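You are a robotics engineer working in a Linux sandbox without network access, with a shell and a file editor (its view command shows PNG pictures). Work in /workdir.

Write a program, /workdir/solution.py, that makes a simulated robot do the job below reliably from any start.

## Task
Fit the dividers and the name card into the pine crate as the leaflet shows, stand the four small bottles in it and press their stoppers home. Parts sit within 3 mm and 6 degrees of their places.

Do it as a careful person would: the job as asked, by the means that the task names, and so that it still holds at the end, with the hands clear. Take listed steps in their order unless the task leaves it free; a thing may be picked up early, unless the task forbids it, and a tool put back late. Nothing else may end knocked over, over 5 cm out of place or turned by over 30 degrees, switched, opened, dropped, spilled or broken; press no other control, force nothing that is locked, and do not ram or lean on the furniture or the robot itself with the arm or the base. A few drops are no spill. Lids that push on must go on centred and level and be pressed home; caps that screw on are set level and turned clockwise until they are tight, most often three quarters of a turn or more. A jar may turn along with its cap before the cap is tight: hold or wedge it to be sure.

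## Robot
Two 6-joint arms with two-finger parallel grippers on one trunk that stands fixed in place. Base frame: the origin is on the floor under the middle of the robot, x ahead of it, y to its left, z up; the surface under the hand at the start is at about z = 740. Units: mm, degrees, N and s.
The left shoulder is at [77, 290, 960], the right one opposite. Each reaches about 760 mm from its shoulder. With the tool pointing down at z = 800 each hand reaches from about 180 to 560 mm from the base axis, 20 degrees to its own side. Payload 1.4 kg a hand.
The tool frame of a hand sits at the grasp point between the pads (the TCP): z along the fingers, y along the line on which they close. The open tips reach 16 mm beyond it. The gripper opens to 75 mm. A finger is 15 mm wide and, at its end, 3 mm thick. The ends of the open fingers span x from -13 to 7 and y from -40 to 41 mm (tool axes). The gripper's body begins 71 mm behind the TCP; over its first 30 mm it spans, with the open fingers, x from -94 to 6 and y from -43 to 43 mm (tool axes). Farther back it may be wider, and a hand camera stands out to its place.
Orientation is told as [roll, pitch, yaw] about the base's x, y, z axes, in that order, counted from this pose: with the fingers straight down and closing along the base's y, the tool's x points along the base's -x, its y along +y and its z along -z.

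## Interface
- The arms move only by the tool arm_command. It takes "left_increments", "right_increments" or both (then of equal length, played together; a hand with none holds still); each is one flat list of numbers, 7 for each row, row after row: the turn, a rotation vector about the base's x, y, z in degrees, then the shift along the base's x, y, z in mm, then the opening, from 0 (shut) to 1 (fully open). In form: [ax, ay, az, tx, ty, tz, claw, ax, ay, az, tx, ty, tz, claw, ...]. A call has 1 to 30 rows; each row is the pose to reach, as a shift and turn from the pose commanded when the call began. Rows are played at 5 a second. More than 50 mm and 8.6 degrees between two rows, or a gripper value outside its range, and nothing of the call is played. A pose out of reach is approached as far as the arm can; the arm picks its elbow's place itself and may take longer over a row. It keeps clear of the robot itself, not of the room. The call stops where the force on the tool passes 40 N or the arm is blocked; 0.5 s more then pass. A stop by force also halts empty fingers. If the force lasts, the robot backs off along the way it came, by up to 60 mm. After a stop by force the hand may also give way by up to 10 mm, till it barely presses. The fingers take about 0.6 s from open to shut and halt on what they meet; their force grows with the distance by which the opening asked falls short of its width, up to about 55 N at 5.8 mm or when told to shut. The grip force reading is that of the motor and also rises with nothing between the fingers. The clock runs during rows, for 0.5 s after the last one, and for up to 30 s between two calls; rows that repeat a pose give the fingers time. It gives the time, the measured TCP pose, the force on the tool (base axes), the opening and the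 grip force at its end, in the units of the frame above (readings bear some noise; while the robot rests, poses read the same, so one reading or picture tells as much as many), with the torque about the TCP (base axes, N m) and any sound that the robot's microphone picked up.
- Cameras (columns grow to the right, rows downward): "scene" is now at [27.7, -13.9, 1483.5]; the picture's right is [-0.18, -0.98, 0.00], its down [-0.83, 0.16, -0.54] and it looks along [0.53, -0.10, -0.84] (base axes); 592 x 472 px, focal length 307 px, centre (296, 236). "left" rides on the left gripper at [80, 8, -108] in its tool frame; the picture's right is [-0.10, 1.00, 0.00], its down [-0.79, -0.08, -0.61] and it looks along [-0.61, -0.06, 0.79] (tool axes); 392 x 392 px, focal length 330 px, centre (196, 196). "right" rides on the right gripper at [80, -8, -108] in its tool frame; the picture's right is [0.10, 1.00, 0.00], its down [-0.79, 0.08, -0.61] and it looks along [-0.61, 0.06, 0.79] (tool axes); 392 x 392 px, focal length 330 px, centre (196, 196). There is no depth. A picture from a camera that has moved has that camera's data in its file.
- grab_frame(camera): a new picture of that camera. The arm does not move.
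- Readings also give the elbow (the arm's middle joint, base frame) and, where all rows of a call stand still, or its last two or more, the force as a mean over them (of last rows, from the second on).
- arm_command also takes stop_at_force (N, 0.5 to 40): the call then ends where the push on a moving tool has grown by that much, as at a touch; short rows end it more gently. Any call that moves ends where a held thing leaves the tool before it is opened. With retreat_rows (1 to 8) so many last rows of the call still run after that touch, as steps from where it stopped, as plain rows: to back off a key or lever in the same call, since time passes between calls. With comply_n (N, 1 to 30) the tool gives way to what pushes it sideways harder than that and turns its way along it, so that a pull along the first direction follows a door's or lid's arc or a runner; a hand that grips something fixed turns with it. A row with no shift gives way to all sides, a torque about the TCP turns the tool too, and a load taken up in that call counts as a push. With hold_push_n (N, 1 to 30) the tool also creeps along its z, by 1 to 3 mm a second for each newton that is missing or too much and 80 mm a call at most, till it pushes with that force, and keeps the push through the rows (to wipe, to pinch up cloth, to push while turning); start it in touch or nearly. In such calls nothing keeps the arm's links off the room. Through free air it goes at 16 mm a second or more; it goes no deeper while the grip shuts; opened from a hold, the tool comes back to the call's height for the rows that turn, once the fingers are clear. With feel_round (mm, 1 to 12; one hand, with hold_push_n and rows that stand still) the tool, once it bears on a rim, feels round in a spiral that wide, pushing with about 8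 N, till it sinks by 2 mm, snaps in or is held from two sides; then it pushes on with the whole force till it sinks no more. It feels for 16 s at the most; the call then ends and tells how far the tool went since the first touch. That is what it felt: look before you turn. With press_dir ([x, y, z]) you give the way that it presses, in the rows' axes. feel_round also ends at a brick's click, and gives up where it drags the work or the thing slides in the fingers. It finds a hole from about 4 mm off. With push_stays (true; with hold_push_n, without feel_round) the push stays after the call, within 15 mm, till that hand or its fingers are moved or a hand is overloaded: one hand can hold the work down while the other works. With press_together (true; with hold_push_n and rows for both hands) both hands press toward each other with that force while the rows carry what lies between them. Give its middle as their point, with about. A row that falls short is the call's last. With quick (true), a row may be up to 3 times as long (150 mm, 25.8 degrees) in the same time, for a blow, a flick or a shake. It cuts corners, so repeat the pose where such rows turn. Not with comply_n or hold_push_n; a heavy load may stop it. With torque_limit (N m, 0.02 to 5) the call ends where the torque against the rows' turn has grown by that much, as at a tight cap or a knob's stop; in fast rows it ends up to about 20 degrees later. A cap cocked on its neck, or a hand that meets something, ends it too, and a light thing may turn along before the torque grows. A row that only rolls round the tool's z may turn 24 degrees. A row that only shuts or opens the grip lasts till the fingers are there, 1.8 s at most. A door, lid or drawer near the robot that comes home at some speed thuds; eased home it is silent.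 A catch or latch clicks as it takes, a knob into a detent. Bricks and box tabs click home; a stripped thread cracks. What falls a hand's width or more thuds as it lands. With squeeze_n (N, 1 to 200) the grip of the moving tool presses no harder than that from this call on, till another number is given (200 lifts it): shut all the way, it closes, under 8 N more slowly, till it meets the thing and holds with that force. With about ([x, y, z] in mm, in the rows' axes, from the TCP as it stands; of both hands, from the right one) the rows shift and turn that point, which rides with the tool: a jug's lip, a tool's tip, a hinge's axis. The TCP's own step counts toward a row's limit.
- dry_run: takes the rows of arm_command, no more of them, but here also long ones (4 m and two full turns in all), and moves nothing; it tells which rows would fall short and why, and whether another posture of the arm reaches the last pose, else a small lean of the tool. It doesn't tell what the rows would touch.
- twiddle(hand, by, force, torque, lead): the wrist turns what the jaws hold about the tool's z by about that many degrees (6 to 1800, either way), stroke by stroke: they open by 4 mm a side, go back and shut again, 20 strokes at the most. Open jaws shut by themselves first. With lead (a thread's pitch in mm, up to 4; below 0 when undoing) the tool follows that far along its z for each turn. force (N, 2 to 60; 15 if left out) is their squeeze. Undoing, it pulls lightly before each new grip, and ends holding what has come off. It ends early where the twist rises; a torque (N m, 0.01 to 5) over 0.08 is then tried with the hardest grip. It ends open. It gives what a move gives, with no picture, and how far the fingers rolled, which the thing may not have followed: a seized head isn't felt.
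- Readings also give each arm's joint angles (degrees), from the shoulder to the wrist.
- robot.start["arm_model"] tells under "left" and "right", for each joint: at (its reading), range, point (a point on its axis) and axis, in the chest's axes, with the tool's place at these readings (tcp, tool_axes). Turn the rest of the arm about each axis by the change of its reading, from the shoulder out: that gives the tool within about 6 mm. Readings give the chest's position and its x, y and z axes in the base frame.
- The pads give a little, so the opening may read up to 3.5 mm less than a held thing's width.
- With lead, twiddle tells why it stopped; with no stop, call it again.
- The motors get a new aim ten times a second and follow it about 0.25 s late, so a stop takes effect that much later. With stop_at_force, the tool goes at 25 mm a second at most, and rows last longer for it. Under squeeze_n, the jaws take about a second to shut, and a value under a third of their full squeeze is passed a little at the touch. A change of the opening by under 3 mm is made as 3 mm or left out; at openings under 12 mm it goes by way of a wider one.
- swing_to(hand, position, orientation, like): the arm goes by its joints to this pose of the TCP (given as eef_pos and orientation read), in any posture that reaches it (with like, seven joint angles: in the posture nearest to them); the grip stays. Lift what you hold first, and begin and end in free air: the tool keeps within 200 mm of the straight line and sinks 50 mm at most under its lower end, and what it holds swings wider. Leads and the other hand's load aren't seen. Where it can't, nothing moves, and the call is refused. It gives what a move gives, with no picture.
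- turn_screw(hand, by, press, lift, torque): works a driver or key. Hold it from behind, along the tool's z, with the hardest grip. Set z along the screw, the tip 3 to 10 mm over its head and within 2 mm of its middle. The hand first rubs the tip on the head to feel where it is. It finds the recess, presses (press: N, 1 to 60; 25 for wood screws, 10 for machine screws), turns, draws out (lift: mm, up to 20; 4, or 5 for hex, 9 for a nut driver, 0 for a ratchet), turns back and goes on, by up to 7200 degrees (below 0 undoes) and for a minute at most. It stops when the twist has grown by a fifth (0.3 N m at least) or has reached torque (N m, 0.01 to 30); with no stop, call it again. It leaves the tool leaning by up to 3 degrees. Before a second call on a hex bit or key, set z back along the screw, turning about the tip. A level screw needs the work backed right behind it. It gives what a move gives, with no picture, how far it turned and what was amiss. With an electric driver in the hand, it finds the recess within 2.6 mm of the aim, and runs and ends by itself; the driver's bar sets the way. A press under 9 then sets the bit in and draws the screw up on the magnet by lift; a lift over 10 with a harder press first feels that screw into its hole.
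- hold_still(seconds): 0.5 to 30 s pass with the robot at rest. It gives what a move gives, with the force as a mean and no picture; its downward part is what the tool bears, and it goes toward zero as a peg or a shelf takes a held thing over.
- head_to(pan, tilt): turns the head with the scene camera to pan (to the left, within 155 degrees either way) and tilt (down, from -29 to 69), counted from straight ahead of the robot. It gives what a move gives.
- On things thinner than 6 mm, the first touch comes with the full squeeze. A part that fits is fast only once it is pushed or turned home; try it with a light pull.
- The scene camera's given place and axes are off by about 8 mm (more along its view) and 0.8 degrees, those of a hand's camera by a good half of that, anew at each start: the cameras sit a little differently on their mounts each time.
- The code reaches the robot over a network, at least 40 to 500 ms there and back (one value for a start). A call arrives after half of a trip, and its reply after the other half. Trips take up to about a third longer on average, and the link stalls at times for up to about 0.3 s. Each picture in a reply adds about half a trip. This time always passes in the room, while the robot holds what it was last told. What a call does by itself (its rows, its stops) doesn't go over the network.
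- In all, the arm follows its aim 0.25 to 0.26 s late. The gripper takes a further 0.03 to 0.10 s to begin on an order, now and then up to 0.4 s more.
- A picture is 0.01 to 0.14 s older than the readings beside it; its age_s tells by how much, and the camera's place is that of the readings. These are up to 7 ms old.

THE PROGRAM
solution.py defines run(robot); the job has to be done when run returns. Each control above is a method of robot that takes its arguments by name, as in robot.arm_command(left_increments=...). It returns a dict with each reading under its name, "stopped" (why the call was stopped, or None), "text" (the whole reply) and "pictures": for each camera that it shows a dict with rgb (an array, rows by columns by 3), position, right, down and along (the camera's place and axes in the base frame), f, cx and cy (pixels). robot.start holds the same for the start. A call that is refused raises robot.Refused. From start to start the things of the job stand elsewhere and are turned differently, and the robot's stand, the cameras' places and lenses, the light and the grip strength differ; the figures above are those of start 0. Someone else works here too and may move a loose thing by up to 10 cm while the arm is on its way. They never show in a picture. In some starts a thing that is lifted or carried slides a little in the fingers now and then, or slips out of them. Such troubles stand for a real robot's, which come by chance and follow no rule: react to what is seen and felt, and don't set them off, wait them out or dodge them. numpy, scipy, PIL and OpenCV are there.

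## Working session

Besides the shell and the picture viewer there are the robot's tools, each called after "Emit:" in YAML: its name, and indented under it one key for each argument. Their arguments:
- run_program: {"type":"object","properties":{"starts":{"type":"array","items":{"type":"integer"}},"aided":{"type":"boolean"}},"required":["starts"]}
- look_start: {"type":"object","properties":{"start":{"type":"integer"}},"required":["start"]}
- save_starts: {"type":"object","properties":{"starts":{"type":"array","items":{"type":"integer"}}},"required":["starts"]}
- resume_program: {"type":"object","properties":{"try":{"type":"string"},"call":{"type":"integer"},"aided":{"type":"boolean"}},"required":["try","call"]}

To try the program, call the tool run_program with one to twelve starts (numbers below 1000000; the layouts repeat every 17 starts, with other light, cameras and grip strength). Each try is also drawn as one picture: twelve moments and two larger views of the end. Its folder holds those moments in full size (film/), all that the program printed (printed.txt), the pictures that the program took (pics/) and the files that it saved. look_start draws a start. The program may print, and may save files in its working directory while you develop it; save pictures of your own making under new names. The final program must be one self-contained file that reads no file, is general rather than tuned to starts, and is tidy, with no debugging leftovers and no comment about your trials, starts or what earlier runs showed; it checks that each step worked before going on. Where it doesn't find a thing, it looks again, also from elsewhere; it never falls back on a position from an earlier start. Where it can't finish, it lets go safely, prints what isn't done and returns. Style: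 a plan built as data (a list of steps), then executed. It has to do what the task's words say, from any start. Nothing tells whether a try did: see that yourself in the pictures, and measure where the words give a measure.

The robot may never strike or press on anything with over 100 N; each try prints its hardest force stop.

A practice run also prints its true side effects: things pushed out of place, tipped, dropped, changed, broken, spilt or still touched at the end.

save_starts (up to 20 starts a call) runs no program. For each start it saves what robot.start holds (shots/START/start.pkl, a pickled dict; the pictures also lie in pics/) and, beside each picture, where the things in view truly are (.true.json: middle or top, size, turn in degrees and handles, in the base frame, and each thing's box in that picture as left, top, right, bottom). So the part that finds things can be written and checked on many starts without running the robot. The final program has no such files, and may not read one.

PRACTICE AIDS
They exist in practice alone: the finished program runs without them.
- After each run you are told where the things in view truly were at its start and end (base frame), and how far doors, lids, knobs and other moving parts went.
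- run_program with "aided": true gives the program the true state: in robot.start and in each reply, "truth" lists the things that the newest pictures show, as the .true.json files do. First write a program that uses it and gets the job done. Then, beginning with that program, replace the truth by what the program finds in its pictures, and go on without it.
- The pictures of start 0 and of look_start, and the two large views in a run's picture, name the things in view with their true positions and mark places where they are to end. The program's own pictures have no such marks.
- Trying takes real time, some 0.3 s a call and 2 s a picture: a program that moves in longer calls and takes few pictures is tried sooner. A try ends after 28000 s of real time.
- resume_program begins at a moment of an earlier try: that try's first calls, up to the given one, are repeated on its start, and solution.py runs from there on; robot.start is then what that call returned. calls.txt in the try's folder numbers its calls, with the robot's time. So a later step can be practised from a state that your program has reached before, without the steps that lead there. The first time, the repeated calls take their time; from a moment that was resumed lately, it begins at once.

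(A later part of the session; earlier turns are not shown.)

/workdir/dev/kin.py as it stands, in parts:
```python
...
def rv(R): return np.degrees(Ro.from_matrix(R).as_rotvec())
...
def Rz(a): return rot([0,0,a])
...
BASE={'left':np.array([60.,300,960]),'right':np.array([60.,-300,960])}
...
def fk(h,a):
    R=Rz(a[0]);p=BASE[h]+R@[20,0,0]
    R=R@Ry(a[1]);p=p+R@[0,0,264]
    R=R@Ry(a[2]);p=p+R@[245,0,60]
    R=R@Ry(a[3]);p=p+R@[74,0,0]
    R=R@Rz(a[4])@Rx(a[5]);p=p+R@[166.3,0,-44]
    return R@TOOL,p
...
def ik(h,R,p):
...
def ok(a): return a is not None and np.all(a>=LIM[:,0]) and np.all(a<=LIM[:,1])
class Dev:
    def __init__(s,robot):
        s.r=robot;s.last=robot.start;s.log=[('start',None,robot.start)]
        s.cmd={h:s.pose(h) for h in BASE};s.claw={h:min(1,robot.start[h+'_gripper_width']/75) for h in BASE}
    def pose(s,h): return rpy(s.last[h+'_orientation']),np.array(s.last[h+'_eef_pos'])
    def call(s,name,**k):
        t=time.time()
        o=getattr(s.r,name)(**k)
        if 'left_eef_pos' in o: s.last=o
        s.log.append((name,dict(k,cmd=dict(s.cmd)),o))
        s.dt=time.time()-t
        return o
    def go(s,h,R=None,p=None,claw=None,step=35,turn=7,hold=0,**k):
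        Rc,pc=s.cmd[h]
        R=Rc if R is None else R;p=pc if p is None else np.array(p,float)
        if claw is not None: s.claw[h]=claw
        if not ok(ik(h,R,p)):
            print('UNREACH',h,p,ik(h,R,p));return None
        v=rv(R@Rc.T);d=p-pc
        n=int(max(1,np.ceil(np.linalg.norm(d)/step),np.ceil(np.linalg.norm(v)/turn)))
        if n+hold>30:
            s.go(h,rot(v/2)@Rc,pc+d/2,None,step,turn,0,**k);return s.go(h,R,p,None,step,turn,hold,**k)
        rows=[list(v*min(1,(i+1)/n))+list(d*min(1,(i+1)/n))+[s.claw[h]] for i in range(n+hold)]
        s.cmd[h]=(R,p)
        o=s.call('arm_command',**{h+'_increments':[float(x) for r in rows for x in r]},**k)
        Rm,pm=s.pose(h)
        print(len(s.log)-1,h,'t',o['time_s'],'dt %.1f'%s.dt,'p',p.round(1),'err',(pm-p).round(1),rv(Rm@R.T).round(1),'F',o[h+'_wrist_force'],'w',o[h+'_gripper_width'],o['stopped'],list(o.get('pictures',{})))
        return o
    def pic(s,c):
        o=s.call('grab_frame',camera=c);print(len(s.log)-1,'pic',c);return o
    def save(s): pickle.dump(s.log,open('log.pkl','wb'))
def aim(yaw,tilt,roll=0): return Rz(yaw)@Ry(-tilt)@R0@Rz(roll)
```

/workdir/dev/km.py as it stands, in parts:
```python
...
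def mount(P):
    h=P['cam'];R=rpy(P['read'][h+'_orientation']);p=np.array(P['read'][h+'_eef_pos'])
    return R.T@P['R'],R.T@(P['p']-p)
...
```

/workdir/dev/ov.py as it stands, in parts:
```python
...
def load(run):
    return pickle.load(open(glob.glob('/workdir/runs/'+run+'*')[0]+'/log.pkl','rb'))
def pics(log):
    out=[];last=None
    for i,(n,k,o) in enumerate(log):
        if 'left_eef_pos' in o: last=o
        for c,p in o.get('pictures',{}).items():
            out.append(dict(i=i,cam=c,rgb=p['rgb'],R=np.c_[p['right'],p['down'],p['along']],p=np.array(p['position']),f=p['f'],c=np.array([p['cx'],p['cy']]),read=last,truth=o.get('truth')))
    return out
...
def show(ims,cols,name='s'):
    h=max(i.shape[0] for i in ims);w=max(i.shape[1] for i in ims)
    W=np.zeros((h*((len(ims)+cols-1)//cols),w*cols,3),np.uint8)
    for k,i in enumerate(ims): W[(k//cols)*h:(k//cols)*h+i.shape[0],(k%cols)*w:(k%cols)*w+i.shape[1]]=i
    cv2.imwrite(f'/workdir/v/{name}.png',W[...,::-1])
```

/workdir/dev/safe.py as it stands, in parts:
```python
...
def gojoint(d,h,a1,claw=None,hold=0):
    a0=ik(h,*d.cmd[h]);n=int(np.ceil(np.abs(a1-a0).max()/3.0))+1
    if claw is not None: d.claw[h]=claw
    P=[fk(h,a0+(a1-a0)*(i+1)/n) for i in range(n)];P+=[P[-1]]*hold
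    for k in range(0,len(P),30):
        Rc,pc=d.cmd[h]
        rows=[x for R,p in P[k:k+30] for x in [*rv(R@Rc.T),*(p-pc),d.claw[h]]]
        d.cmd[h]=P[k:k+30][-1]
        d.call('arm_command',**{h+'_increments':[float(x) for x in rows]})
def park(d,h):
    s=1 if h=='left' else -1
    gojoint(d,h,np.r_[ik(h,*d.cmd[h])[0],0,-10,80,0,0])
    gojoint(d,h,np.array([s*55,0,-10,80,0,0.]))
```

```bash
cd /workdir; python3 - <<'E'
s=open('dev/kin.py').read()
s=s.replace("        print(len(s.log)-1,h,'t'","        say(len(s.log)-1,h,'t'").replace("print(len(s.log)-1,'pic',c)","say(len(s.log)-1,'pic',c)")
s=s.replace("class Dev:","def say(*a):\n    with open('say.txt','a') as f: print(*a,file=f)\nclass Dev:")
open('dev/kin.py','w').write(s)
E
cat > solution.py <<'E'
import sys,os
sys.path.insert(0,'/workdir/dev')
from safe import *
np.set_printoptions(precision=2,suppress=True,linewidth=190)
def rows(d,h,A):
    Rc,pc=d.cmd[h];P=[fk(h,a) for a in A]
    r=[x for R,p in P for x in [*rv(R@Rc.T),*(p-pc),d.claw[h]]]
    d.cmd[h]=P[-1];d.call('arm_command',**{h+'_increments':[float(x) for x in r]})
def run(robot):
    d=Dev(robot);rng=np.random.default_rng(1)
    h='left'
    def rep(tag,a): 
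        b=ik(h,*d.pose(h));say(tag.ljust(10),'e',b-a,'tcp',d.pose(h)[1]-fk(h,a)[1],'F',d.last[h+'_wrist_force'],d.last['time_s'])
        return b
    try:
        park(d,'left');park(d,'right')
        a=ik(h,aim(-60,20),np.array([480,300,930.]))
        gojoint(d,h,a);rep('arrive',a)
        for i in range(3): d.call('hold_still',seconds=.5);rep('hold',a)
        for s in [.2,.4,.6,.8,1,1.2,1.0,.8,.6,.4,.2,0,-.2,-.4,-.6]:
            rows(d,h,[a+s]);rep('step%.1f'%s,a)
        for k in range(4):
            b=a+rng.uniform(-4,4,6);gojoint(d,h,b,hold=1);rep('arr',b)
            amp=[[1.2,1.0,.85,.7,.55,.45,.35,.25,.15],[.9,.8,.7,.6,.5,.4,.3,.2]][k%2]
            rows(d,h,[b+x*(-1)**i for i,x in enumerate(amp) for _ in range(1+k//2)]+[b]);rep('dither',b)
        for k in range(3):
            b=a+rng.uniform(-4,4,6);gojoint(d,h,b,hold=1);m=rep('arr',b);c=b.copy()
            for it in range(4):
                c=c+(b-m);rows(d,h,[c,c]);m=rep('integ',b)
        for h in BASE:
            s=1 if h=='left' else -1
            gojoint(d,h,ik(h,aim(0,45),np.array([520,s*330,1100.])))
            for c in (1,.7,.4,.1,0):
                d.go(h,claw=c,hold=4);d.pic(h)
            d.claw[h]=1
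        d.go('right',aim(75,55),[420,-60,1060])
        for R in (aim(0,0),aim(0,0)@Rz(45),aim(-20,0)@Rz(70),aim(0,0)@Rz(-60)):
            for c in (1,0):
                gojoint(d,'left',ik('left',R,np.array([400,170,960.])),claw=c,hold=4);d.pic('right')
    finally: d.save()
E
```

```text
(no output)
```

Emit:
run_program:
  starts: [7]

```text
start 7: the program ran to its end; ended at 160 s after 86 calls; force stops 0; side effects: none; picture: runs/006_start7/film.png
truly, at the start (base frame, mm): long divider middle [465.0, 320.0, 786.0], turned -90.0 degrees; short divider middle [555.0, 320.0, 786.0], turned -90.0 degrees; name card middle [385.0, 320.0, 775.0], turned -90.0 degrees; small rhubarb wine bottle middle [531.0, -180.0, 844.0], turned -86.0 degrees; small rhubarb wine bottle middle [507.0, -298.0, 844.0], turned 49.0 degrees; small rhubarb wine bottle middle [342.0, -9.0, 844.0], turned 157.0 degrees; small rhubarb wine bottle middle [352.0, -258.0, 844.0], turned -30.0 degrees; cork stopper middle [575.0, -75.0, 764.0], turned 104.0 degrees; cork stopper middle [339.0, -137.0, 764.0], turned -103.0 degrees; cork stopper middle [436.0, -305.0, 764.0], turned 81.0 degrees; cork stopper middle [353.0, -80.0, 764.0], turned 45.0 degrees; pine bottle crate middle [480.0, 90.0, 784.0], turned -90.0 degrees; green work board middle [485.0, 90.0, 752.0], turned -90.0 degrees
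truly, at the end (base frame, mm): long divider middle [465.0, 320.0, 786.0], turned -90.0 degrees; short divider middle [555.0, 320.0, 786.0], turned -90.0 degrees; name card middle [385.0, 320.0, 775.0], turned -90.0 degrees; small rhubarb wine bottle middle [531.0, -180.0, 844.0], turned -86.0 degrees; small rhubarb wine bottle middle [507.0, -298.0, 844.0], turned 49.0 degrees; small rhubarb wine bottle middle [342.0, -9.0, 844.0], turned 157.0 degrees; small rhubarb wine bottle middle [352.0, -258.0, 844.0], turned -30.0 degrees; cork stopper middle [575.0, -75.0, 764.0], turned 104.0 degrees; cork stopper middle [339.0, -137.0, 764.0], turned -103.0 degrees; cork stopper middle [436.0, -305.0, 764.0], turned 81.0 degrees; cork stopper middle [353.0, -80.0, 764.0], turned 45.0 degrees; pine bottle crate middle [480.0, 90.0, 784.0], turned -90.0 degrees; green work board middle [485.0, 90.0, 752.0], turned -90.0 degrees; crate leaflet middle [801.0, 27.0, 873.0], turned -83.0 degrees
```

```bash
cd /workdir; head -48 runs/006*/say.txt | cut -c1-130; ls runs/006*/pics | grep png | tr '\n' ' '
```

```text
arrive     e [ 0.23 -0.38  0.41  0.07 -0.05 -0.22] tcp [-2.1  1.4  0.7] F [-4.2, 0.2, -1.1] 21.3
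hold       e [ 0.25 -0.38  0.38  0.1  -0.06 -0.21] tcp [-2.1  1.5  0.8] F [-1.8, 0.4, -0.7] 22.7
hold       e [ 0.23 -0.38  0.38  0.09 -0.05 -0.22] tcp [-2.1  1.4  0.8] F [-0.6, -0.2, -0.3] 24.1
hold       e [ 0.23 -0.36  0.33  0.13 -0.05 -0.22] tcp [-2.   1.4  0.9] F [-0.4, 0.1, -0.8] 25.4
step0.2    e [ 0.36 -0.05  0.34  0.23 -0.05  0.3 ] tcp [-2.3  2.5 -1.3] F [-2.0, 0.3, -0.1] 26.4
step0.4    e [ 0.41 -0.1   0.59  0.16  0.34  0.38] tcp [-3.1  4.  -2.2] F [1.1, 0.4, 1.4] 27.5
step0.6    e [0.53 0.18 0.9  0.31 0.29 0.44] tcp [-5.3  4.7 -5.6] F [4.1, 0.3, 1.0] 28.6
step0.8    e [0.7  0.21 1.33 0.25 0.53 0.61] tcp [-7.   6.6 -7.9] F [-4.4, -1.0, -1.2] 29.7
step1.0    e [0.77 0.64 1.32 0.73 0.86 0.83] tcp [ -9.2   8.1 -10.9] F [-1.2, -0.1, -0.6] 30.8
step1.2    e [1.04 1.01 1.22 1.14 1.18 1.07] tcp [-10.7  11.  -13.1] F [4.7, -0.2, 0.4] 31.9
step1.0    e [0.82 1.09 1.28 0.99 1.18 1.04] tcp [-10.4   9.4 -13.9] F [3.5, 0.5, 0.1] 33.0
step0.8    e [0.85 1.06 1.17 0.81 0.79 1.  ] tcp [ -9.    8.5 -13.1] F [-2.5, 0.1, -1.3] 34.1
step0.6    e [0.7  0.95 0.45 0.8  0.55 0.82] tcp [-5.6  6.8 -9. ] F [-0.4, 1.0, -0.6] 35.1
step0.4    e [0.53 0.67 0.51 0.29 0.58 0.56] tcp [-3.7  5.7 -7.3] F [3.3, 0.7, 0.1] 36.2
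step0.2    e [0.36 0.64 0.11 0.53 0.35 0.34] tcp [-2.9  3.7 -5.2] F [-1.2, 0.0, -0.7] 37.2
step0.0    e [0.26 0.52 0.15 0.18 0.11 0.12] tcp [-1.7  2.2 -4.4] F [-1.3, 0.2, -0.5] 38.3
step-0.2   e [ 0.01  0.05  0.09 -0.36 -0.11 -0.16] tcp [ 1.  -0.3 -0.6] F [0.8, 0.3, 0.4] 39.4
step-0.4   e [-0.28 -0.14 -0.15 -0.38 -0.32 -0.47] tcp [ 2.1 -3.1  1.9] F [5.4, 1.0, 0.8] 40.5
step-0.6   e [-0.31 -0.24 -0.47 -0.37 -0.56 -0.63] tcp [ 3.4 -4.1  4.2] F [1.0, -0.4, -0.5] 41.5
arr        e [-0.21 -0.14  0.06  0.03  0.33  0.01] tcp [-0.35 -0.54  0.59] F [-3.2, 0.1, -0.5] 43.2
dither     e [-0.08 -0.07  0.09  0.02 -0.07 -0.01] tcp [-0.45 -0.84  0.09] F [4.1, 0.7, 1.4] 46.0
arr        e [-0.17  0.2   0.25 -0.19 -0.21 -0.34] tcp [-0.54 -2.1  -2.56] F [2.7, -1.2, 0.9] 47.9
dither     e [-0.1   0.01  0.08 -0.13  0.15  0.04] tcp [ 0.26 -0.3  -0.36] F [-2.5, -0.2, -0.4] 50.6
arr        e [ 0.2  -0.44  0.46 -0.3   0.11  0.21] tcp [-0.3   1.87  1.06] F [-2.1, -0.2, -0.6] 52.2
dither     e [ 0.06 -0.04  0.06 -0.09 -0.14  0.08] tcp [0.2  0.07 0.06] F [0.2, 0.3, 0.2] 56.9
arr        e [ 0.17  0.54 -0.36  0.24 -0.26 -0.12] tcp [ 0.32  0.45 -2.09] F [5.3, 0.1, 1.0] 58.5
dither     e [ 0.06 -0.13  0.27 -0.16 -0.06 -0.17] tcp [-0.58  0.25 -0.29] F [-2.8, 0.1, -1.0] 62.7
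arr        e [-0.17 -0.42  0.22  0.01  0.37  0.23] tcp [-0.64 -0.12  1.8 ] F [2.8, 0.8, 0.5] 64.6
integ      e [-0.14 -0.04  0.26 -0.3   0.1  -0.17] tcp [-0.04 -0.82 -0.9 ] F [-2.2, -0.3, -0.4] 65.8
integ      e [-0.02  0.06  0.06 -0.09  0.05 -0.11] tcp [-0.04 -0.02 -0.7 ] F [-1.4, -0.4, -0.3] 67.0
integ      e [ 0.14  0.06 -0.07 -0.04 -0.25  0.01] tcp [0.46 0.38 0.  ] F [-1.4, -0.3, -0.2] 68.3
integ      e [ 0.07 -0.01 -0.01 -0.   -0.15 -0.05] tcp [0.06 0.08 0.2 ] F [-0.6, 0.9, -1.1] 69.6
arr        e [ 0.14  0.3  -0.04 -0.02 -0.23  0.14] tcp [ 0.27  0.38 -1.81] F [4.9, 0.9, 1.6] 71.2
integ      e [ 0.06  0.33 -0.02  0.15 -0.21  0.12] tcp [-0.53 -0.22 -2.11] F [0.7, 0.5, -0.6] 72.5
integ      e [-0.02 -0.15 -0.09  0.07  0.08  0.06] tcp [0.17 0.08 1.39] F [0.7, -0.2, 0.1] 73.8
integ      e [ 0.03 -0.12  0.08 -0.13 -0.04  0.2 ] tcp [0.37 0.18 0.49] F [1.5, 0.4, 1.6] 75.1
integ      e [ 0.07 -0.17  0.23 -0.2  -0.03 -0.32] tcp [-0.33  0.28  0.19] F [-3.4, -0.1, -0.8] 76.3
arr        e [ 0.12 -0.35  0.35  0.18 -0.01 -0.05] tcp [-2.18  0.92  0.64] F [-2.5, -0.1, -0.5] 78.0
integ      e [ 0.06  0.16 -0.17 -0.17 -0.09  0.15] tcp [ 1.52  0.22 -0.16] F [-1.2, 0.7, 1.6] 79.4
integ      e [ 0.05  0.15  0.17 -0.2  -0.11  0.14] tcp [ 0.12  0.12 -1.76] F [3.0, -0.7, -0.1] 80.6
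integ      e [ 0.04  0.12  0.21 -0.11 -0.04  0.07] tcp [-0.48  0.22 -1.86] F [-1.2, 0.6, -0.9] 81.9
integ      e [ 0.01  0.17 -0.41  0.31 -0.07 -0.01] tcp [ 0.42 -0.18  0.64] F [-3.2, 0.3, -1.7] 83.1
48 left t 90.0 dt 1.5 p [ 520.  330. 1100.] err [-0.4 -1.7 -3.9] [-0.1  0.7 -0.6] F [1.2, 0.9, -0.1] w 75.1 None []
49 pic left
50 left t 92.6 dt 1.7 p [ 520.  330. 1100.] err [ 0.  -1.5 -1.6] [-0.1  0.4 -0.5] F [1.3, -1.2, -0.2] w 53.0 None []
51 pic left
52 left t 95.1 dt 1.6 p [ 520.  330. 1100.] err [ 0.5 -1.3 -1.3] [-0.1  0.2 -0.5] F [1.4, -0.2, 0.1] w 29.9 None []
53 pic left
000_left.png 000_right.png 000_scene.png 063_left.png 065_left.png 068_left.png 070_left.png 073_left.png 077_right.png 079_right.png 081_right.png 084_right.png 086_right.png 090_right.png 093_right.png 095_right.png 098_right.png 100_right.png 103_right.png 107_right.png 109_right.png 
```

```bash
cd /workdir/dev; cat > t1.py <<'E'
from ov import *
Ps=pics(load('006'))[3:]
L=[p for p in Ps if p['cam']=='left']
ims=[]
for p in (L[0],L[2]):
    im=(255*(p['rgb']/255.)**.55).astype(np.uint8)
    im=cv2.resize(im[120:],None,fx=2.4,fy=2.4,interpolation=cv2.INTER_CUBIC)
    for u in range(0,392,20):
        cv2.line(im,(int(u*2.4),0),(int(u*2.4),8),(255,0,0));cv2.putText(im,str(u),(int(u*2.4),20),0,.35,(255,0,0))
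    for v in range(120,392,20):
        cv2.line(im,(0,int((v-120)*2.4)),(8,int((v-120)*2.4)),(255,0,0));cv2.putText(im,str(v),(10,int((v-120)*2.4)),0,.35,(255,0,0))
    ims.append(im)
show(ims,2)
show([(255*(p['rgb']/255.)**.55).astype(np.uint8) for p in Ps[-8:]],4,'a')
E
python3 t1.py
```

```text
(no output)
```

View /workdir/v/s.png

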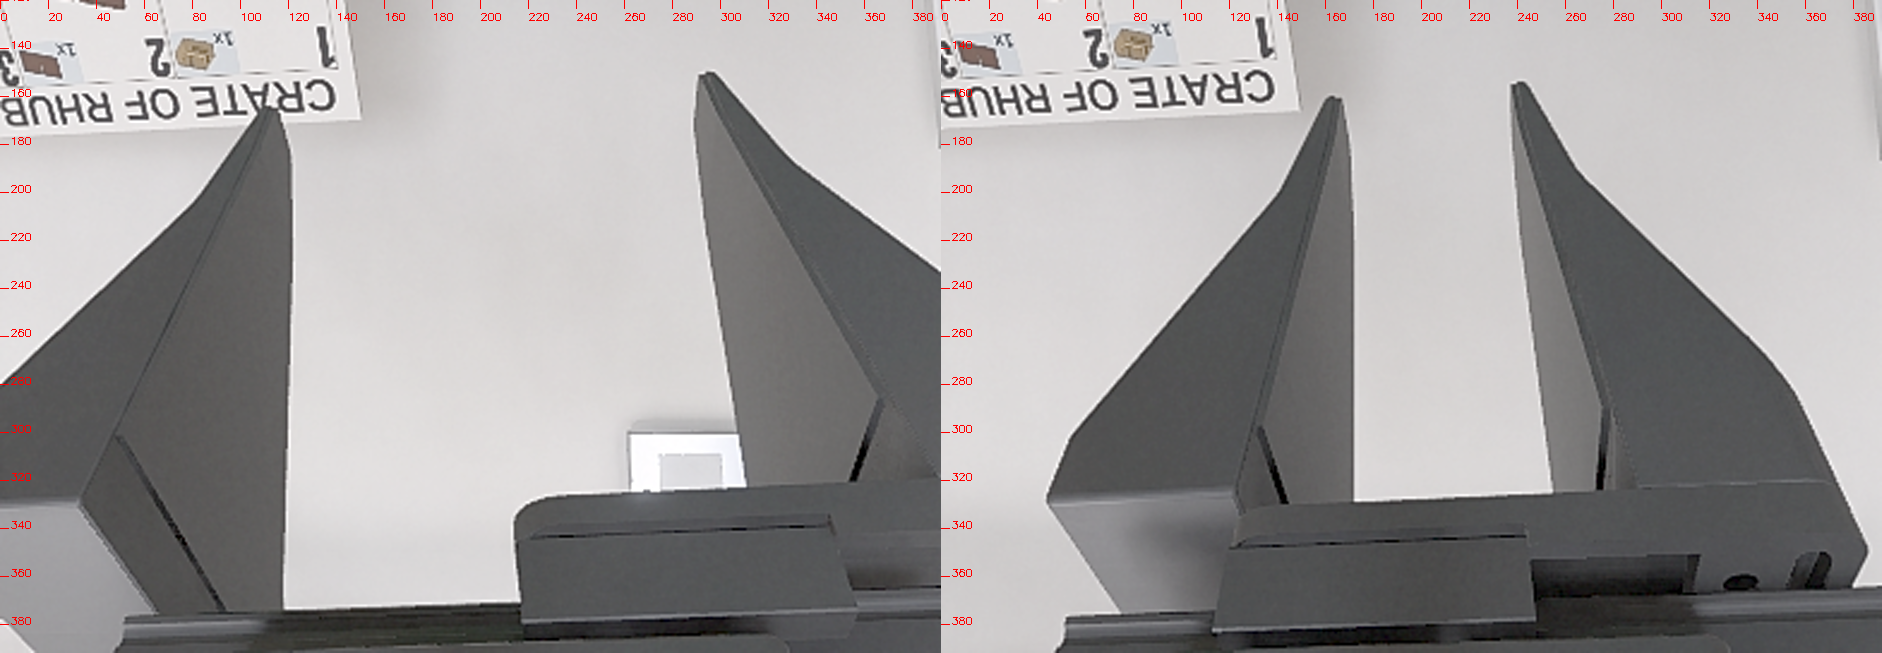

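View /workdir/v/a.png

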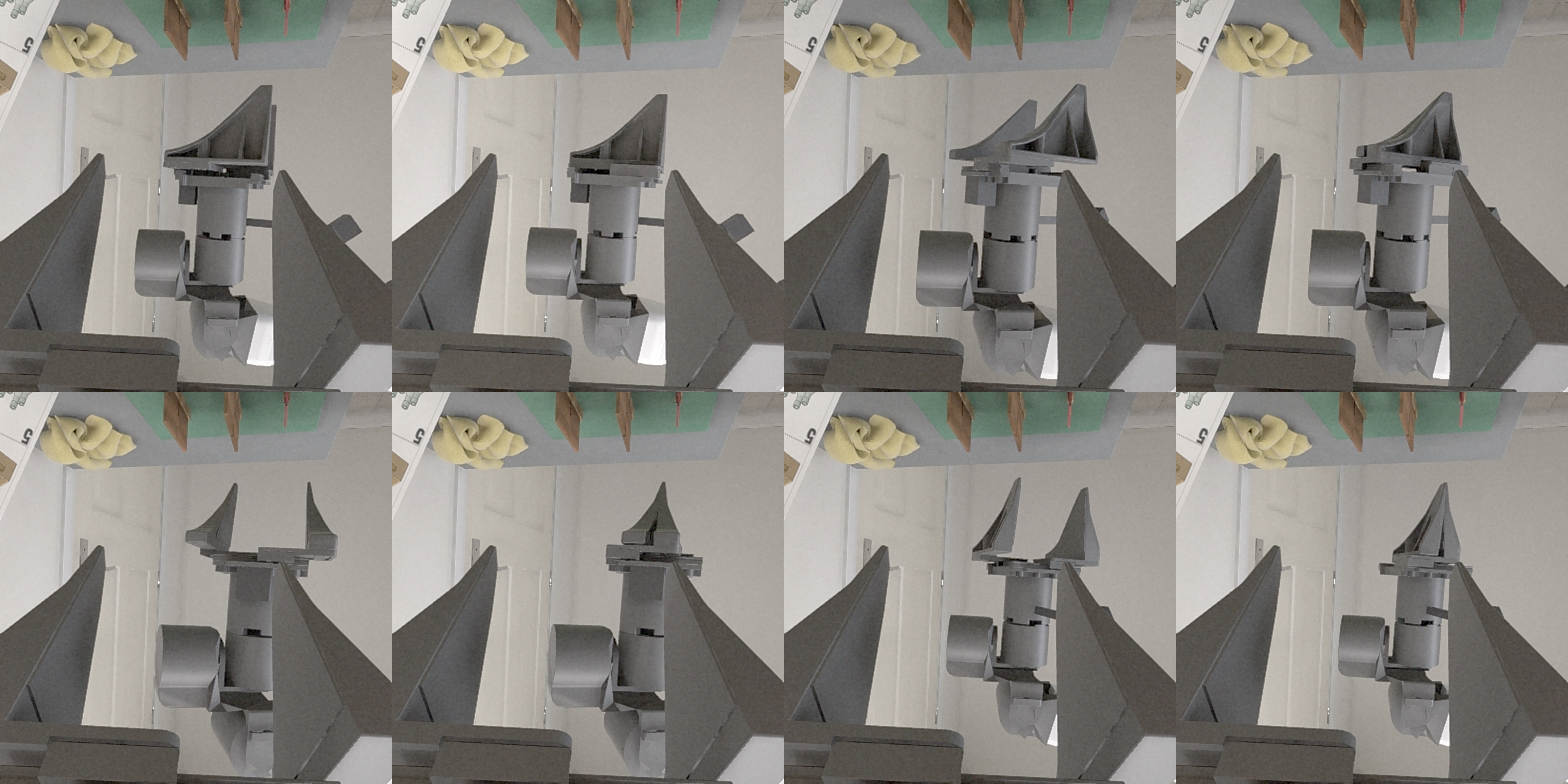

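```bash
cd /workdir/dev; cat > t2.py <<'E'
from km import *
for run in ('006','005_start0'):
  for P in pics(load(run))[1:14]:
    if P['cam']=='scene': continue
    h=P['cam'];R,p=mount(P);a=ang(h,P['read'][h+'_joint angles']);Rf,pf=fk(h,a)
    Rr=rpy(P['read'][h+'_orientation'])
    print(P['i'],h,p,rv(R),'fk',Rf.T@(P['p']-pf),rv(Rf.T@P['R']),'fk-read',pf-P['read'][h+'_eef_pos'],P['read']['chest position'])
E
python3 t2.py | cut -c1-170
```

```text
0 right [  80.3    -9.14 -107.62] [-30.55 -27.71  81.03] fk [  80.     -8.98 -107.84] [-30.55 -27.74  81.02] fk-read [-0.33 -0.12 -0.24] [0.0, 0.1, 960.0]
0 left [  79.59    7.92 -107.5 ] [-28.48 -31.4   91.68] fk [  79.56    7.77 -107.81] [-28.43 -31.38  91.68] fk-read [ 0.05  0.17 -0.26] [0.0, 0.1, 960.0]
49 left [  79.72    8.17 -107.59] [-28.52 -31.37  91.73] fk [  79.88    8.26 -107.32] [-28.43 -31.27  91.73] fk-read [-0.03 -0.13  0.58] [0.0, 0.1, 960.0]
51 left [  79.78    8.2  -107.21] [-28.47 -31.37  91.75] fk [  79.62    8.47 -107.13] [-28.5  -31.3   91.77] fk-read [-0.17 -0.39  0.  ] [0.0, 0.1, 960.0]
53 left [  79.83    8.1  -107.35] [-28.47 -31.3   91.73] fk [  79.95    8.52 -107.28] [-28.5  -31.24  91.73] fk-read [ 0.03 -0.53  0.18] [0.0, 0.1, 960.0]
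55 left [  79.69    7.78 -107.26] [-28.52 -31.28  91.72] fk [  79.34    7.67 -107.67] [-28.52 -31.41  91.69] fk-read [ 0.02  0.27 -0.74] [0.0, 0.1, 960.0]
57 left [  79.84    8.07 -107.52] [-28.46 -31.4   91.72] fk [  79.49    8.2  -107.91] [-28.55 -31.3   91.68] fk-read [ 0.01 -0.43 -0.51] [0.0, 0.1, 960.0]
60 right [  80.1    -8.94 -108.31] [-30.57 -27.74  81.07] fk [  80.17   -9.33 -108.32] [-30.62 -27.72  81.03] fk-read [0.07 0.26 0.01] [0.0, 0.1, 960.0]
62 right [  80.46   -8.71 -108.24] [-30.6  -27.77  81.08] fk [  79.89   -8.8  -108.38] [-30.75 -27.78  80.98] fk-read [-0.33 -0.17 -0.74] [0.0, 0.1, 960.0]
64 right [  80.42   -8.68 -108.39] [-30.54 -27.72  81.1 ] fk [  80.26   -8.87 -108.29] [-30.66 -27.75  81.03] fk-read [-0.21  0.03 -0.28] [0.0, 0.1, 960.0]
66 right [  80.34   -8.81 -108.46] [-30.57 -27.69  81.07] fk [  80.15   -9.16 -108.31] [-30.65 -27.77  81.02] fk-read [-0.27  0.32 -0.29] [0.0, 0.1, 960.0]
68 right [  80.41   -8.91 -108.38] [-30.58 -27.7   81.06] fk [  80.15   -9.06 -108.31] [-30.67 -27.78  81.01] fk-read [-0.27  0.12 -0.39] [0.0, 0.1, 960.0]
71 right [  80.54   -7.72 -109.05] [-30.6  -27.64  81.07] fk [  80.73   -7.71 -108.93] [-30.57 -27.69  81.03] fk-read [-0.07  0.03  0.17] [0.0, 0.1, 960.0]
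0 right [  80.9    -9.14 -107.32] [-30.65 -27.72  81.11] fk [  80.63   -9.22 -107.53] [-30.58 -27.69  81.11] fk-read [-0.15  0.14 -0.12] [-0.1, -0.1, 960.1]
0 left [  79.31    7.88 -107.71] [-28.5  -31.31  91.79] fk [  79.37    8.09 -107.43] [-28.44 -31.28  91.69] fk-read [ 0.14 -0.25  0.35] [-0.1, -0.1, 960.1]
8 left [  79.55    8.36 -107.93] [-28.48 -31.33  91.8 ] fk [  79.9     8.29 -107.78] [-28.42 -31.33  91.75] fk-read [ 0.32 -0.16  0.28] [-0.1, -0.1, 960.1]
10 left [  79.68    8.05 -107.65] [-28.45 -31.21  91.76] fk [  79.83    8.29 -107.53] [-28.49 -31.32  91.81] fk-read [-0.07 -0.06  0.  ] [-0.1, -0.1, 960.1]
12 left [  83.11    8.4  -105.84] [-27.92 -31.29  91.48] fk [  83.      8.32 -105.38] [-27.85 -31.42  91.44] fk-read [0.29 0.33 0.32] [-0.1, -0.1, 960.1]
14 left [  80.25    8.43 -107.86] [-28.49 -31.35  91.75] fk [  79.95    8.46 -107.86] [-28.46 -31.34  91.87] fk-read [-0.01  0.23 -0.01] [-0.1, -0.1, 960.1]
16 left [  80.31    8.04 -107.81] [-28.44 -31.29  91.75] fk [  79.98    8.1  -107.76] [-28.44 -31.39  91.83] fk-read [ 0.1   0.39 -0.19] [-0.1, -0.1, 960.1]
18 left [  79.64    8.14 -107.39] [-28.52 -31.39  91.76] fk [  79.55    8.21 -107.34] [-28.46 -31.33  91.79] fk-read [-0.04 -0.04  0.16] [-0.1, -0.1, 960.1]
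20 left [  79.62    8.27 -107.89] [-28.52 -31.37  91.76] fk [  79.39    8.42 -107.91] [-28.46 -31.42  91.79] fk-read [-0.17  0.05 -0.09] [-0.1, -0.1, 960.1]
22 left [  79.99    8.45 -107.55] [-28.44 -31.33  91.77] fk [  80.36    8.16 -107.3 ] [-28.38 -31.38  91.71] fk-read [ 0.37 -0.3   0.38] [-0.1, -0.1, 960.1]
24 left [  79.83    8.28 -107.82] [-28.4  -31.35  91.81] fk [  80.08    8.15 -107.45] [-28.39 -31.33  91.82] fk-read [ 0.11 -0.1   0.46] [-0.1, -0.1, 960.1]
26 left [  80.      8.3  -107.52] [-28.4  -31.29  91.77] fk [  80.02    8.22 -107.77] [-28.39 -31.37  91.8 ] fk-read [ 0.21 -0.09 -0.31] [-0.1, -0.1, 960.1]
```

```bash
cd /workdir; ls -la . dev runs v shots | head -120; cat dev/kin.py
```

```text
.:
total 44
drwxr-xr-x  8 agent agent 4096 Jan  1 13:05 .
drwxr-xr-x 22 root  root  4096 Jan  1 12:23 ..
drwxr-xr-x  3 agent agent 4096 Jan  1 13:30 dev
-rw-r--r--  1 agent agent  786 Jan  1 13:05 k0.py
drwxr-xr-x  2 agent agent 4096 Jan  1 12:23 pics
drwxr-xr-x 10 agent agent 4096 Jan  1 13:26 runs
drwxr-xr-x 19 agent agent 4096 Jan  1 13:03 shots
-rw-r--r--  1 agent agent 1913 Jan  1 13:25 solution.py
drwxr-xr-x  3 agent agent 4096 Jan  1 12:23 start0
-rw-r--r--  1 agent agent  563 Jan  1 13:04 tab.py
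drwxr-xr-x  2 agent agent 4096 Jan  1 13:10 v

dev:
total 71536
drwxr-xr-x 3 agent agent     4096 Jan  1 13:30 .
drwxr-xr-x 8 agent agent     4096 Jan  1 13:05 ..
drwxr-xr-x 2 agent agent     4096 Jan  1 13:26 __pycache__
-rw-r--r-- 1 agent agent     1670 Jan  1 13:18 ba.py
-rw-r--r-- 1 agent agent 73192781 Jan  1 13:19 cal.pkl
-rw-r--r-- 1 agent agent     5432 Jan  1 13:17 fit0.py
-rw-r--r-- 1 agent agent     3505 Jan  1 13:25 kin.py
-rw-r--r-- 1 agent agent     2483 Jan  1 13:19 km.py
-rw-r--r-- 1 agent agent     2066 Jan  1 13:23 km2.py
-rw-r--r-- 1 agent agent     1465 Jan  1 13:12 ov.py
-rw-r--r-- 1 agent agent     1649 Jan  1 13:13 safe.py
-rw-r--r-- 1 agent agent      959 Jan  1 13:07 sheet.py
-rw-r--r-- 1 agent agent      655 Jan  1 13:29 t1.py
-rw-r--r-- 1 agent agent      370 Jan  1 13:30 t2.py

runs:
total 40
drwxr-xr-x 10 agent agent 4096 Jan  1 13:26 .
drwxr-xr-x  8 agent agent 4096 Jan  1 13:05 ..
drwxr-xr-x  3 agent agent 4096 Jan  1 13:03 002_start1
drwxr-xr-x  4 agent agent 4096 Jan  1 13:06 003_start7
drwxr-xr-x  4 agent agent 4096 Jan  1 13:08 004_start7
drwxr-xr-x  4 agent agent 4096 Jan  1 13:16 005_start0
drwxr-xr-x  4 agent agent 4096 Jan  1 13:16 005_start12
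drwxr-xr-x  4 agent agent 4096 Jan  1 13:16 005_start7
drwxr-xr-x  4 agent agent 4096 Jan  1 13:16 005_start9
drwxr-xr-x  4 agent agent 4096 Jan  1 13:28 006_start7

shots:
total 76
drwxr-xr-x 19 agent agent 4096 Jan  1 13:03 .
drwxr-xr-x  8 agent agent 4096 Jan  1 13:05 ..
drwxr-xr-x  3 agent agent 4096 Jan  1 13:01 0
drwxr-xr-x  3 agent agent 4096 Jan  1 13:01 1
drwxr-xr-x  3 agent agent 4096 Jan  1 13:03 10
drwxr-xr-x  3 agent agent 4096 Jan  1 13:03 11
drwxr-xr-x  3 agent agent 4096 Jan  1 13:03 12
drwxr-xr-x  3 agent agent 4096 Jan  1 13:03 13
drwxr-xr-x  3 agent agent 4096 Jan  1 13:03 14
drwxr-xr-x  3 agent agent 4096 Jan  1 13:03 15
drwxr-xr-x  3 agent agent 4096 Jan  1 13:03 16
drwxr-xr-x  3 agent agent 4096 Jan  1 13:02 2
drwxr-xr-x  3 agent agent 4096 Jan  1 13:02 3
drwxr-xr-x  3 agent agent 4096 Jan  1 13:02 4
drwxr-xr-x  3 agent agent 4096 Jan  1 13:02 5
drwxr-xr-x  3 agent agent 4096 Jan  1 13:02 6
drwxr-xr-x  3 agent agent 4096 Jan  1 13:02 7
drwxr-xr-x  3 agent agent 4096 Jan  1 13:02 8
drwxr-xr-x  3 agent agent 4096 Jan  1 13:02 9

v:
total 11856
drwxr-xr-x 2 agent agent    4096 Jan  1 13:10 .
drwxr-xr-x 8 agent agent    4096 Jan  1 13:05 ..
-rw-r--r-- 1 agent agent 1875737 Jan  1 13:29 a.png
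-rw-r--r-- 1 agent agent 3274264 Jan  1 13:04 all0.png
-rw-r--r-- 1 agent agent 2976347 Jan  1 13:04 all1.png
-rw-r--r-- 1 agent agent 2923787 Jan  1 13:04 l.png
-rw-r--r-- 1 agent agent 1075375 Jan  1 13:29 s.png
import numpy as np, pickle, time
from scipy.spatial.transform import Rotation as Ro
R0=np.diag([-1.,1,-1])
def rot(v): return Ro.from_rotvec(np.radians(np.asarray(v,float))).as_matrix()
def rv(R): return np.degrees(Ro.from_matrix(R).as_rotvec())
def Rx(a): return rot([a,0,0])
def Ry(a): return rot([0,a,0])
def Rz(a): return rot([0,0,a])
def rpy(o): return Rz(o[2])@Ry(o[1])@Rx(o[0])@R0
def torpy(R): return Ro.from_matrix(R@R0).as_euler('xyz',degrees=True)
BASE={'left':np.array([60.,300,960]),'right':np.array([60.,-300,960])}
TOOL=np.array([[0,0,1.],[0,1,0],[-1,0,0]])
def ang(h,q):
    s=1 if h=='right' else -1
    return np.array([s*q[0],q[1],q[3]-90,q[4],-s*(q[5]-90),s*q[6]])
def fk(h,a):
    R=Rz(a[0]);p=BASE[h]+R@[20,0,0]
    R=R@Ry(a[1]);p=p+R@[0,0,264]
    R=R@Ry(a[2]);p=p+R@[245,0,60]
    R=R@Ry(a[3]);p=p+R@[74,0,0]
    R=R@Rz(a[4])@Rx(a[5]);p=p+R@[166.3,0,-44]
    return R@TOOL,p
LIM=np.array([[-148,148],[-88,118],[-74,85],[-88,88],[-88,88],[-118,118.]])
def ik(h,R,p):
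    F=R@TOOL.T
    w=p-F@[166.3,0,-44]-BASE[h]
    a1=np.degrees(np.arctan2(w[1],w[0]))
    L=Rz(-a1)@F
    a5=np.degrees(np.arcsin(np.clip(L[1,0],-1,1)))
    pit=np.degrees(np.arctan2(-L[2,0],L[0,0]))
    M=(Ry(pit)@Rz(a5)).T@L
    a6=np.degrees(np.arctan2(M[2,1],M[1,1]))
    u=Rz(-a1)@w-[20,0,0]-Ry(pit)@[74,0,0]
    d=np.hypot(u[0],u[2]);l2=np.hypot(245,60)
    c=(d*d-264**2-l2*l2)/(2*264*l2)
    if abs(c)>1: return None
    e=np.arccos(c)
    a2=np.degrees(np.arctan2(u[0],u[2])-np.arctan2(l2*np.sin(e),264+l2*np.cos(e)))
    a3=np.degrees(e)-90+np.degrees(np.arctan2(60,245))
    a=np.array([a1,a2,a3,pit-a2-a3,a5,a6])
    return a
def ok(a): return a is not None and np.all(a>=LIM[:,0]) and np.all(a<=LIM[:,1])
def say(*a):
    with open('say.txt','a') as f: print(*a,file=f)
class Dev:
    def __init__(s,robot):
        s.r=robot;s.last=robot.start;s.log=[('start',None,robot.start)]
        s.cmd={h:s.pose(h) for h in BASE};s.claw={h:min(1,robot.start[h+'_gripper_width']/75) for h in BASE}
    def pose(s,h): return rpy(s.last[h+'_orientation']),np.array(s.last[h+'_eef_pos'])
    def call(s,name,**k):
        t=time.time()
        o=getattr(s.r,name)(**k)
        if 'left_eef_pos' in o: s.last=o
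        s.log.append((name,dict(k,cmd=dict(s.cmd)),o))
        s.dt=time.time()-t
        return o
    def go(s,h,R=None,p=None,claw=None,step=35,turn=7,hold=0,**k):
        Rc,pc=s.cmd[h]
        R=Rc if R is None else R;p=pc if p is None else np.array(p,float)
        if claw is not None: s.claw[h]=claw
        if not ok(ik(h,R,p)):
            print('UNREACH',h,p,ik(h,R,p));return None
        v=rv(R@Rc.T);d=p-pc
        n=int(max(1,np.ceil(np.linalg.norm(d)/step),np.ceil(np.linalg.norm(v)/turn)))
        if n+hold>30:
            s.go(h,rot(v/2)@Rc,pc+d/2,None,step,turn,0,**k);return s.go(h,R,p,None,step,turn,hold,**k)
        rows=[list(v*min(1,(i+1)/n))+list(d*min(1,(i+1)/n))+[s.claw[h]] for i in range(n+hold)]
        s.cmd[h]=(R,p)
        o=s.call('arm_command',**{h+'_increments':[float(x) for r in rows for x in r]},**k)
        Rm,pm=s.pose(h)
        say(len(s.log)-1,h,'t',o['time_s'],'dt %.1f'%s.dt,'p',p.round(1),'err',(pm-p).round(1),rv(Rm@R.T).round(1),'F',o[h+'_wrist_force'],'w',o[h+'_gripper_width'],o['stopped'],list(o.get('pictures',{})))
        return o
    def pic(s,c):
        o=s.call('grab_frame',camera=c);say(len(s.log)-1,'pic',c);return o
    def save(s): pickle.dump(s.log,open('log.pkl','wb'))
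def aim(yaw,tilt,roll=0): return Rz(yaw)@Ry(-tilt)@R0@Rz(roll)
```

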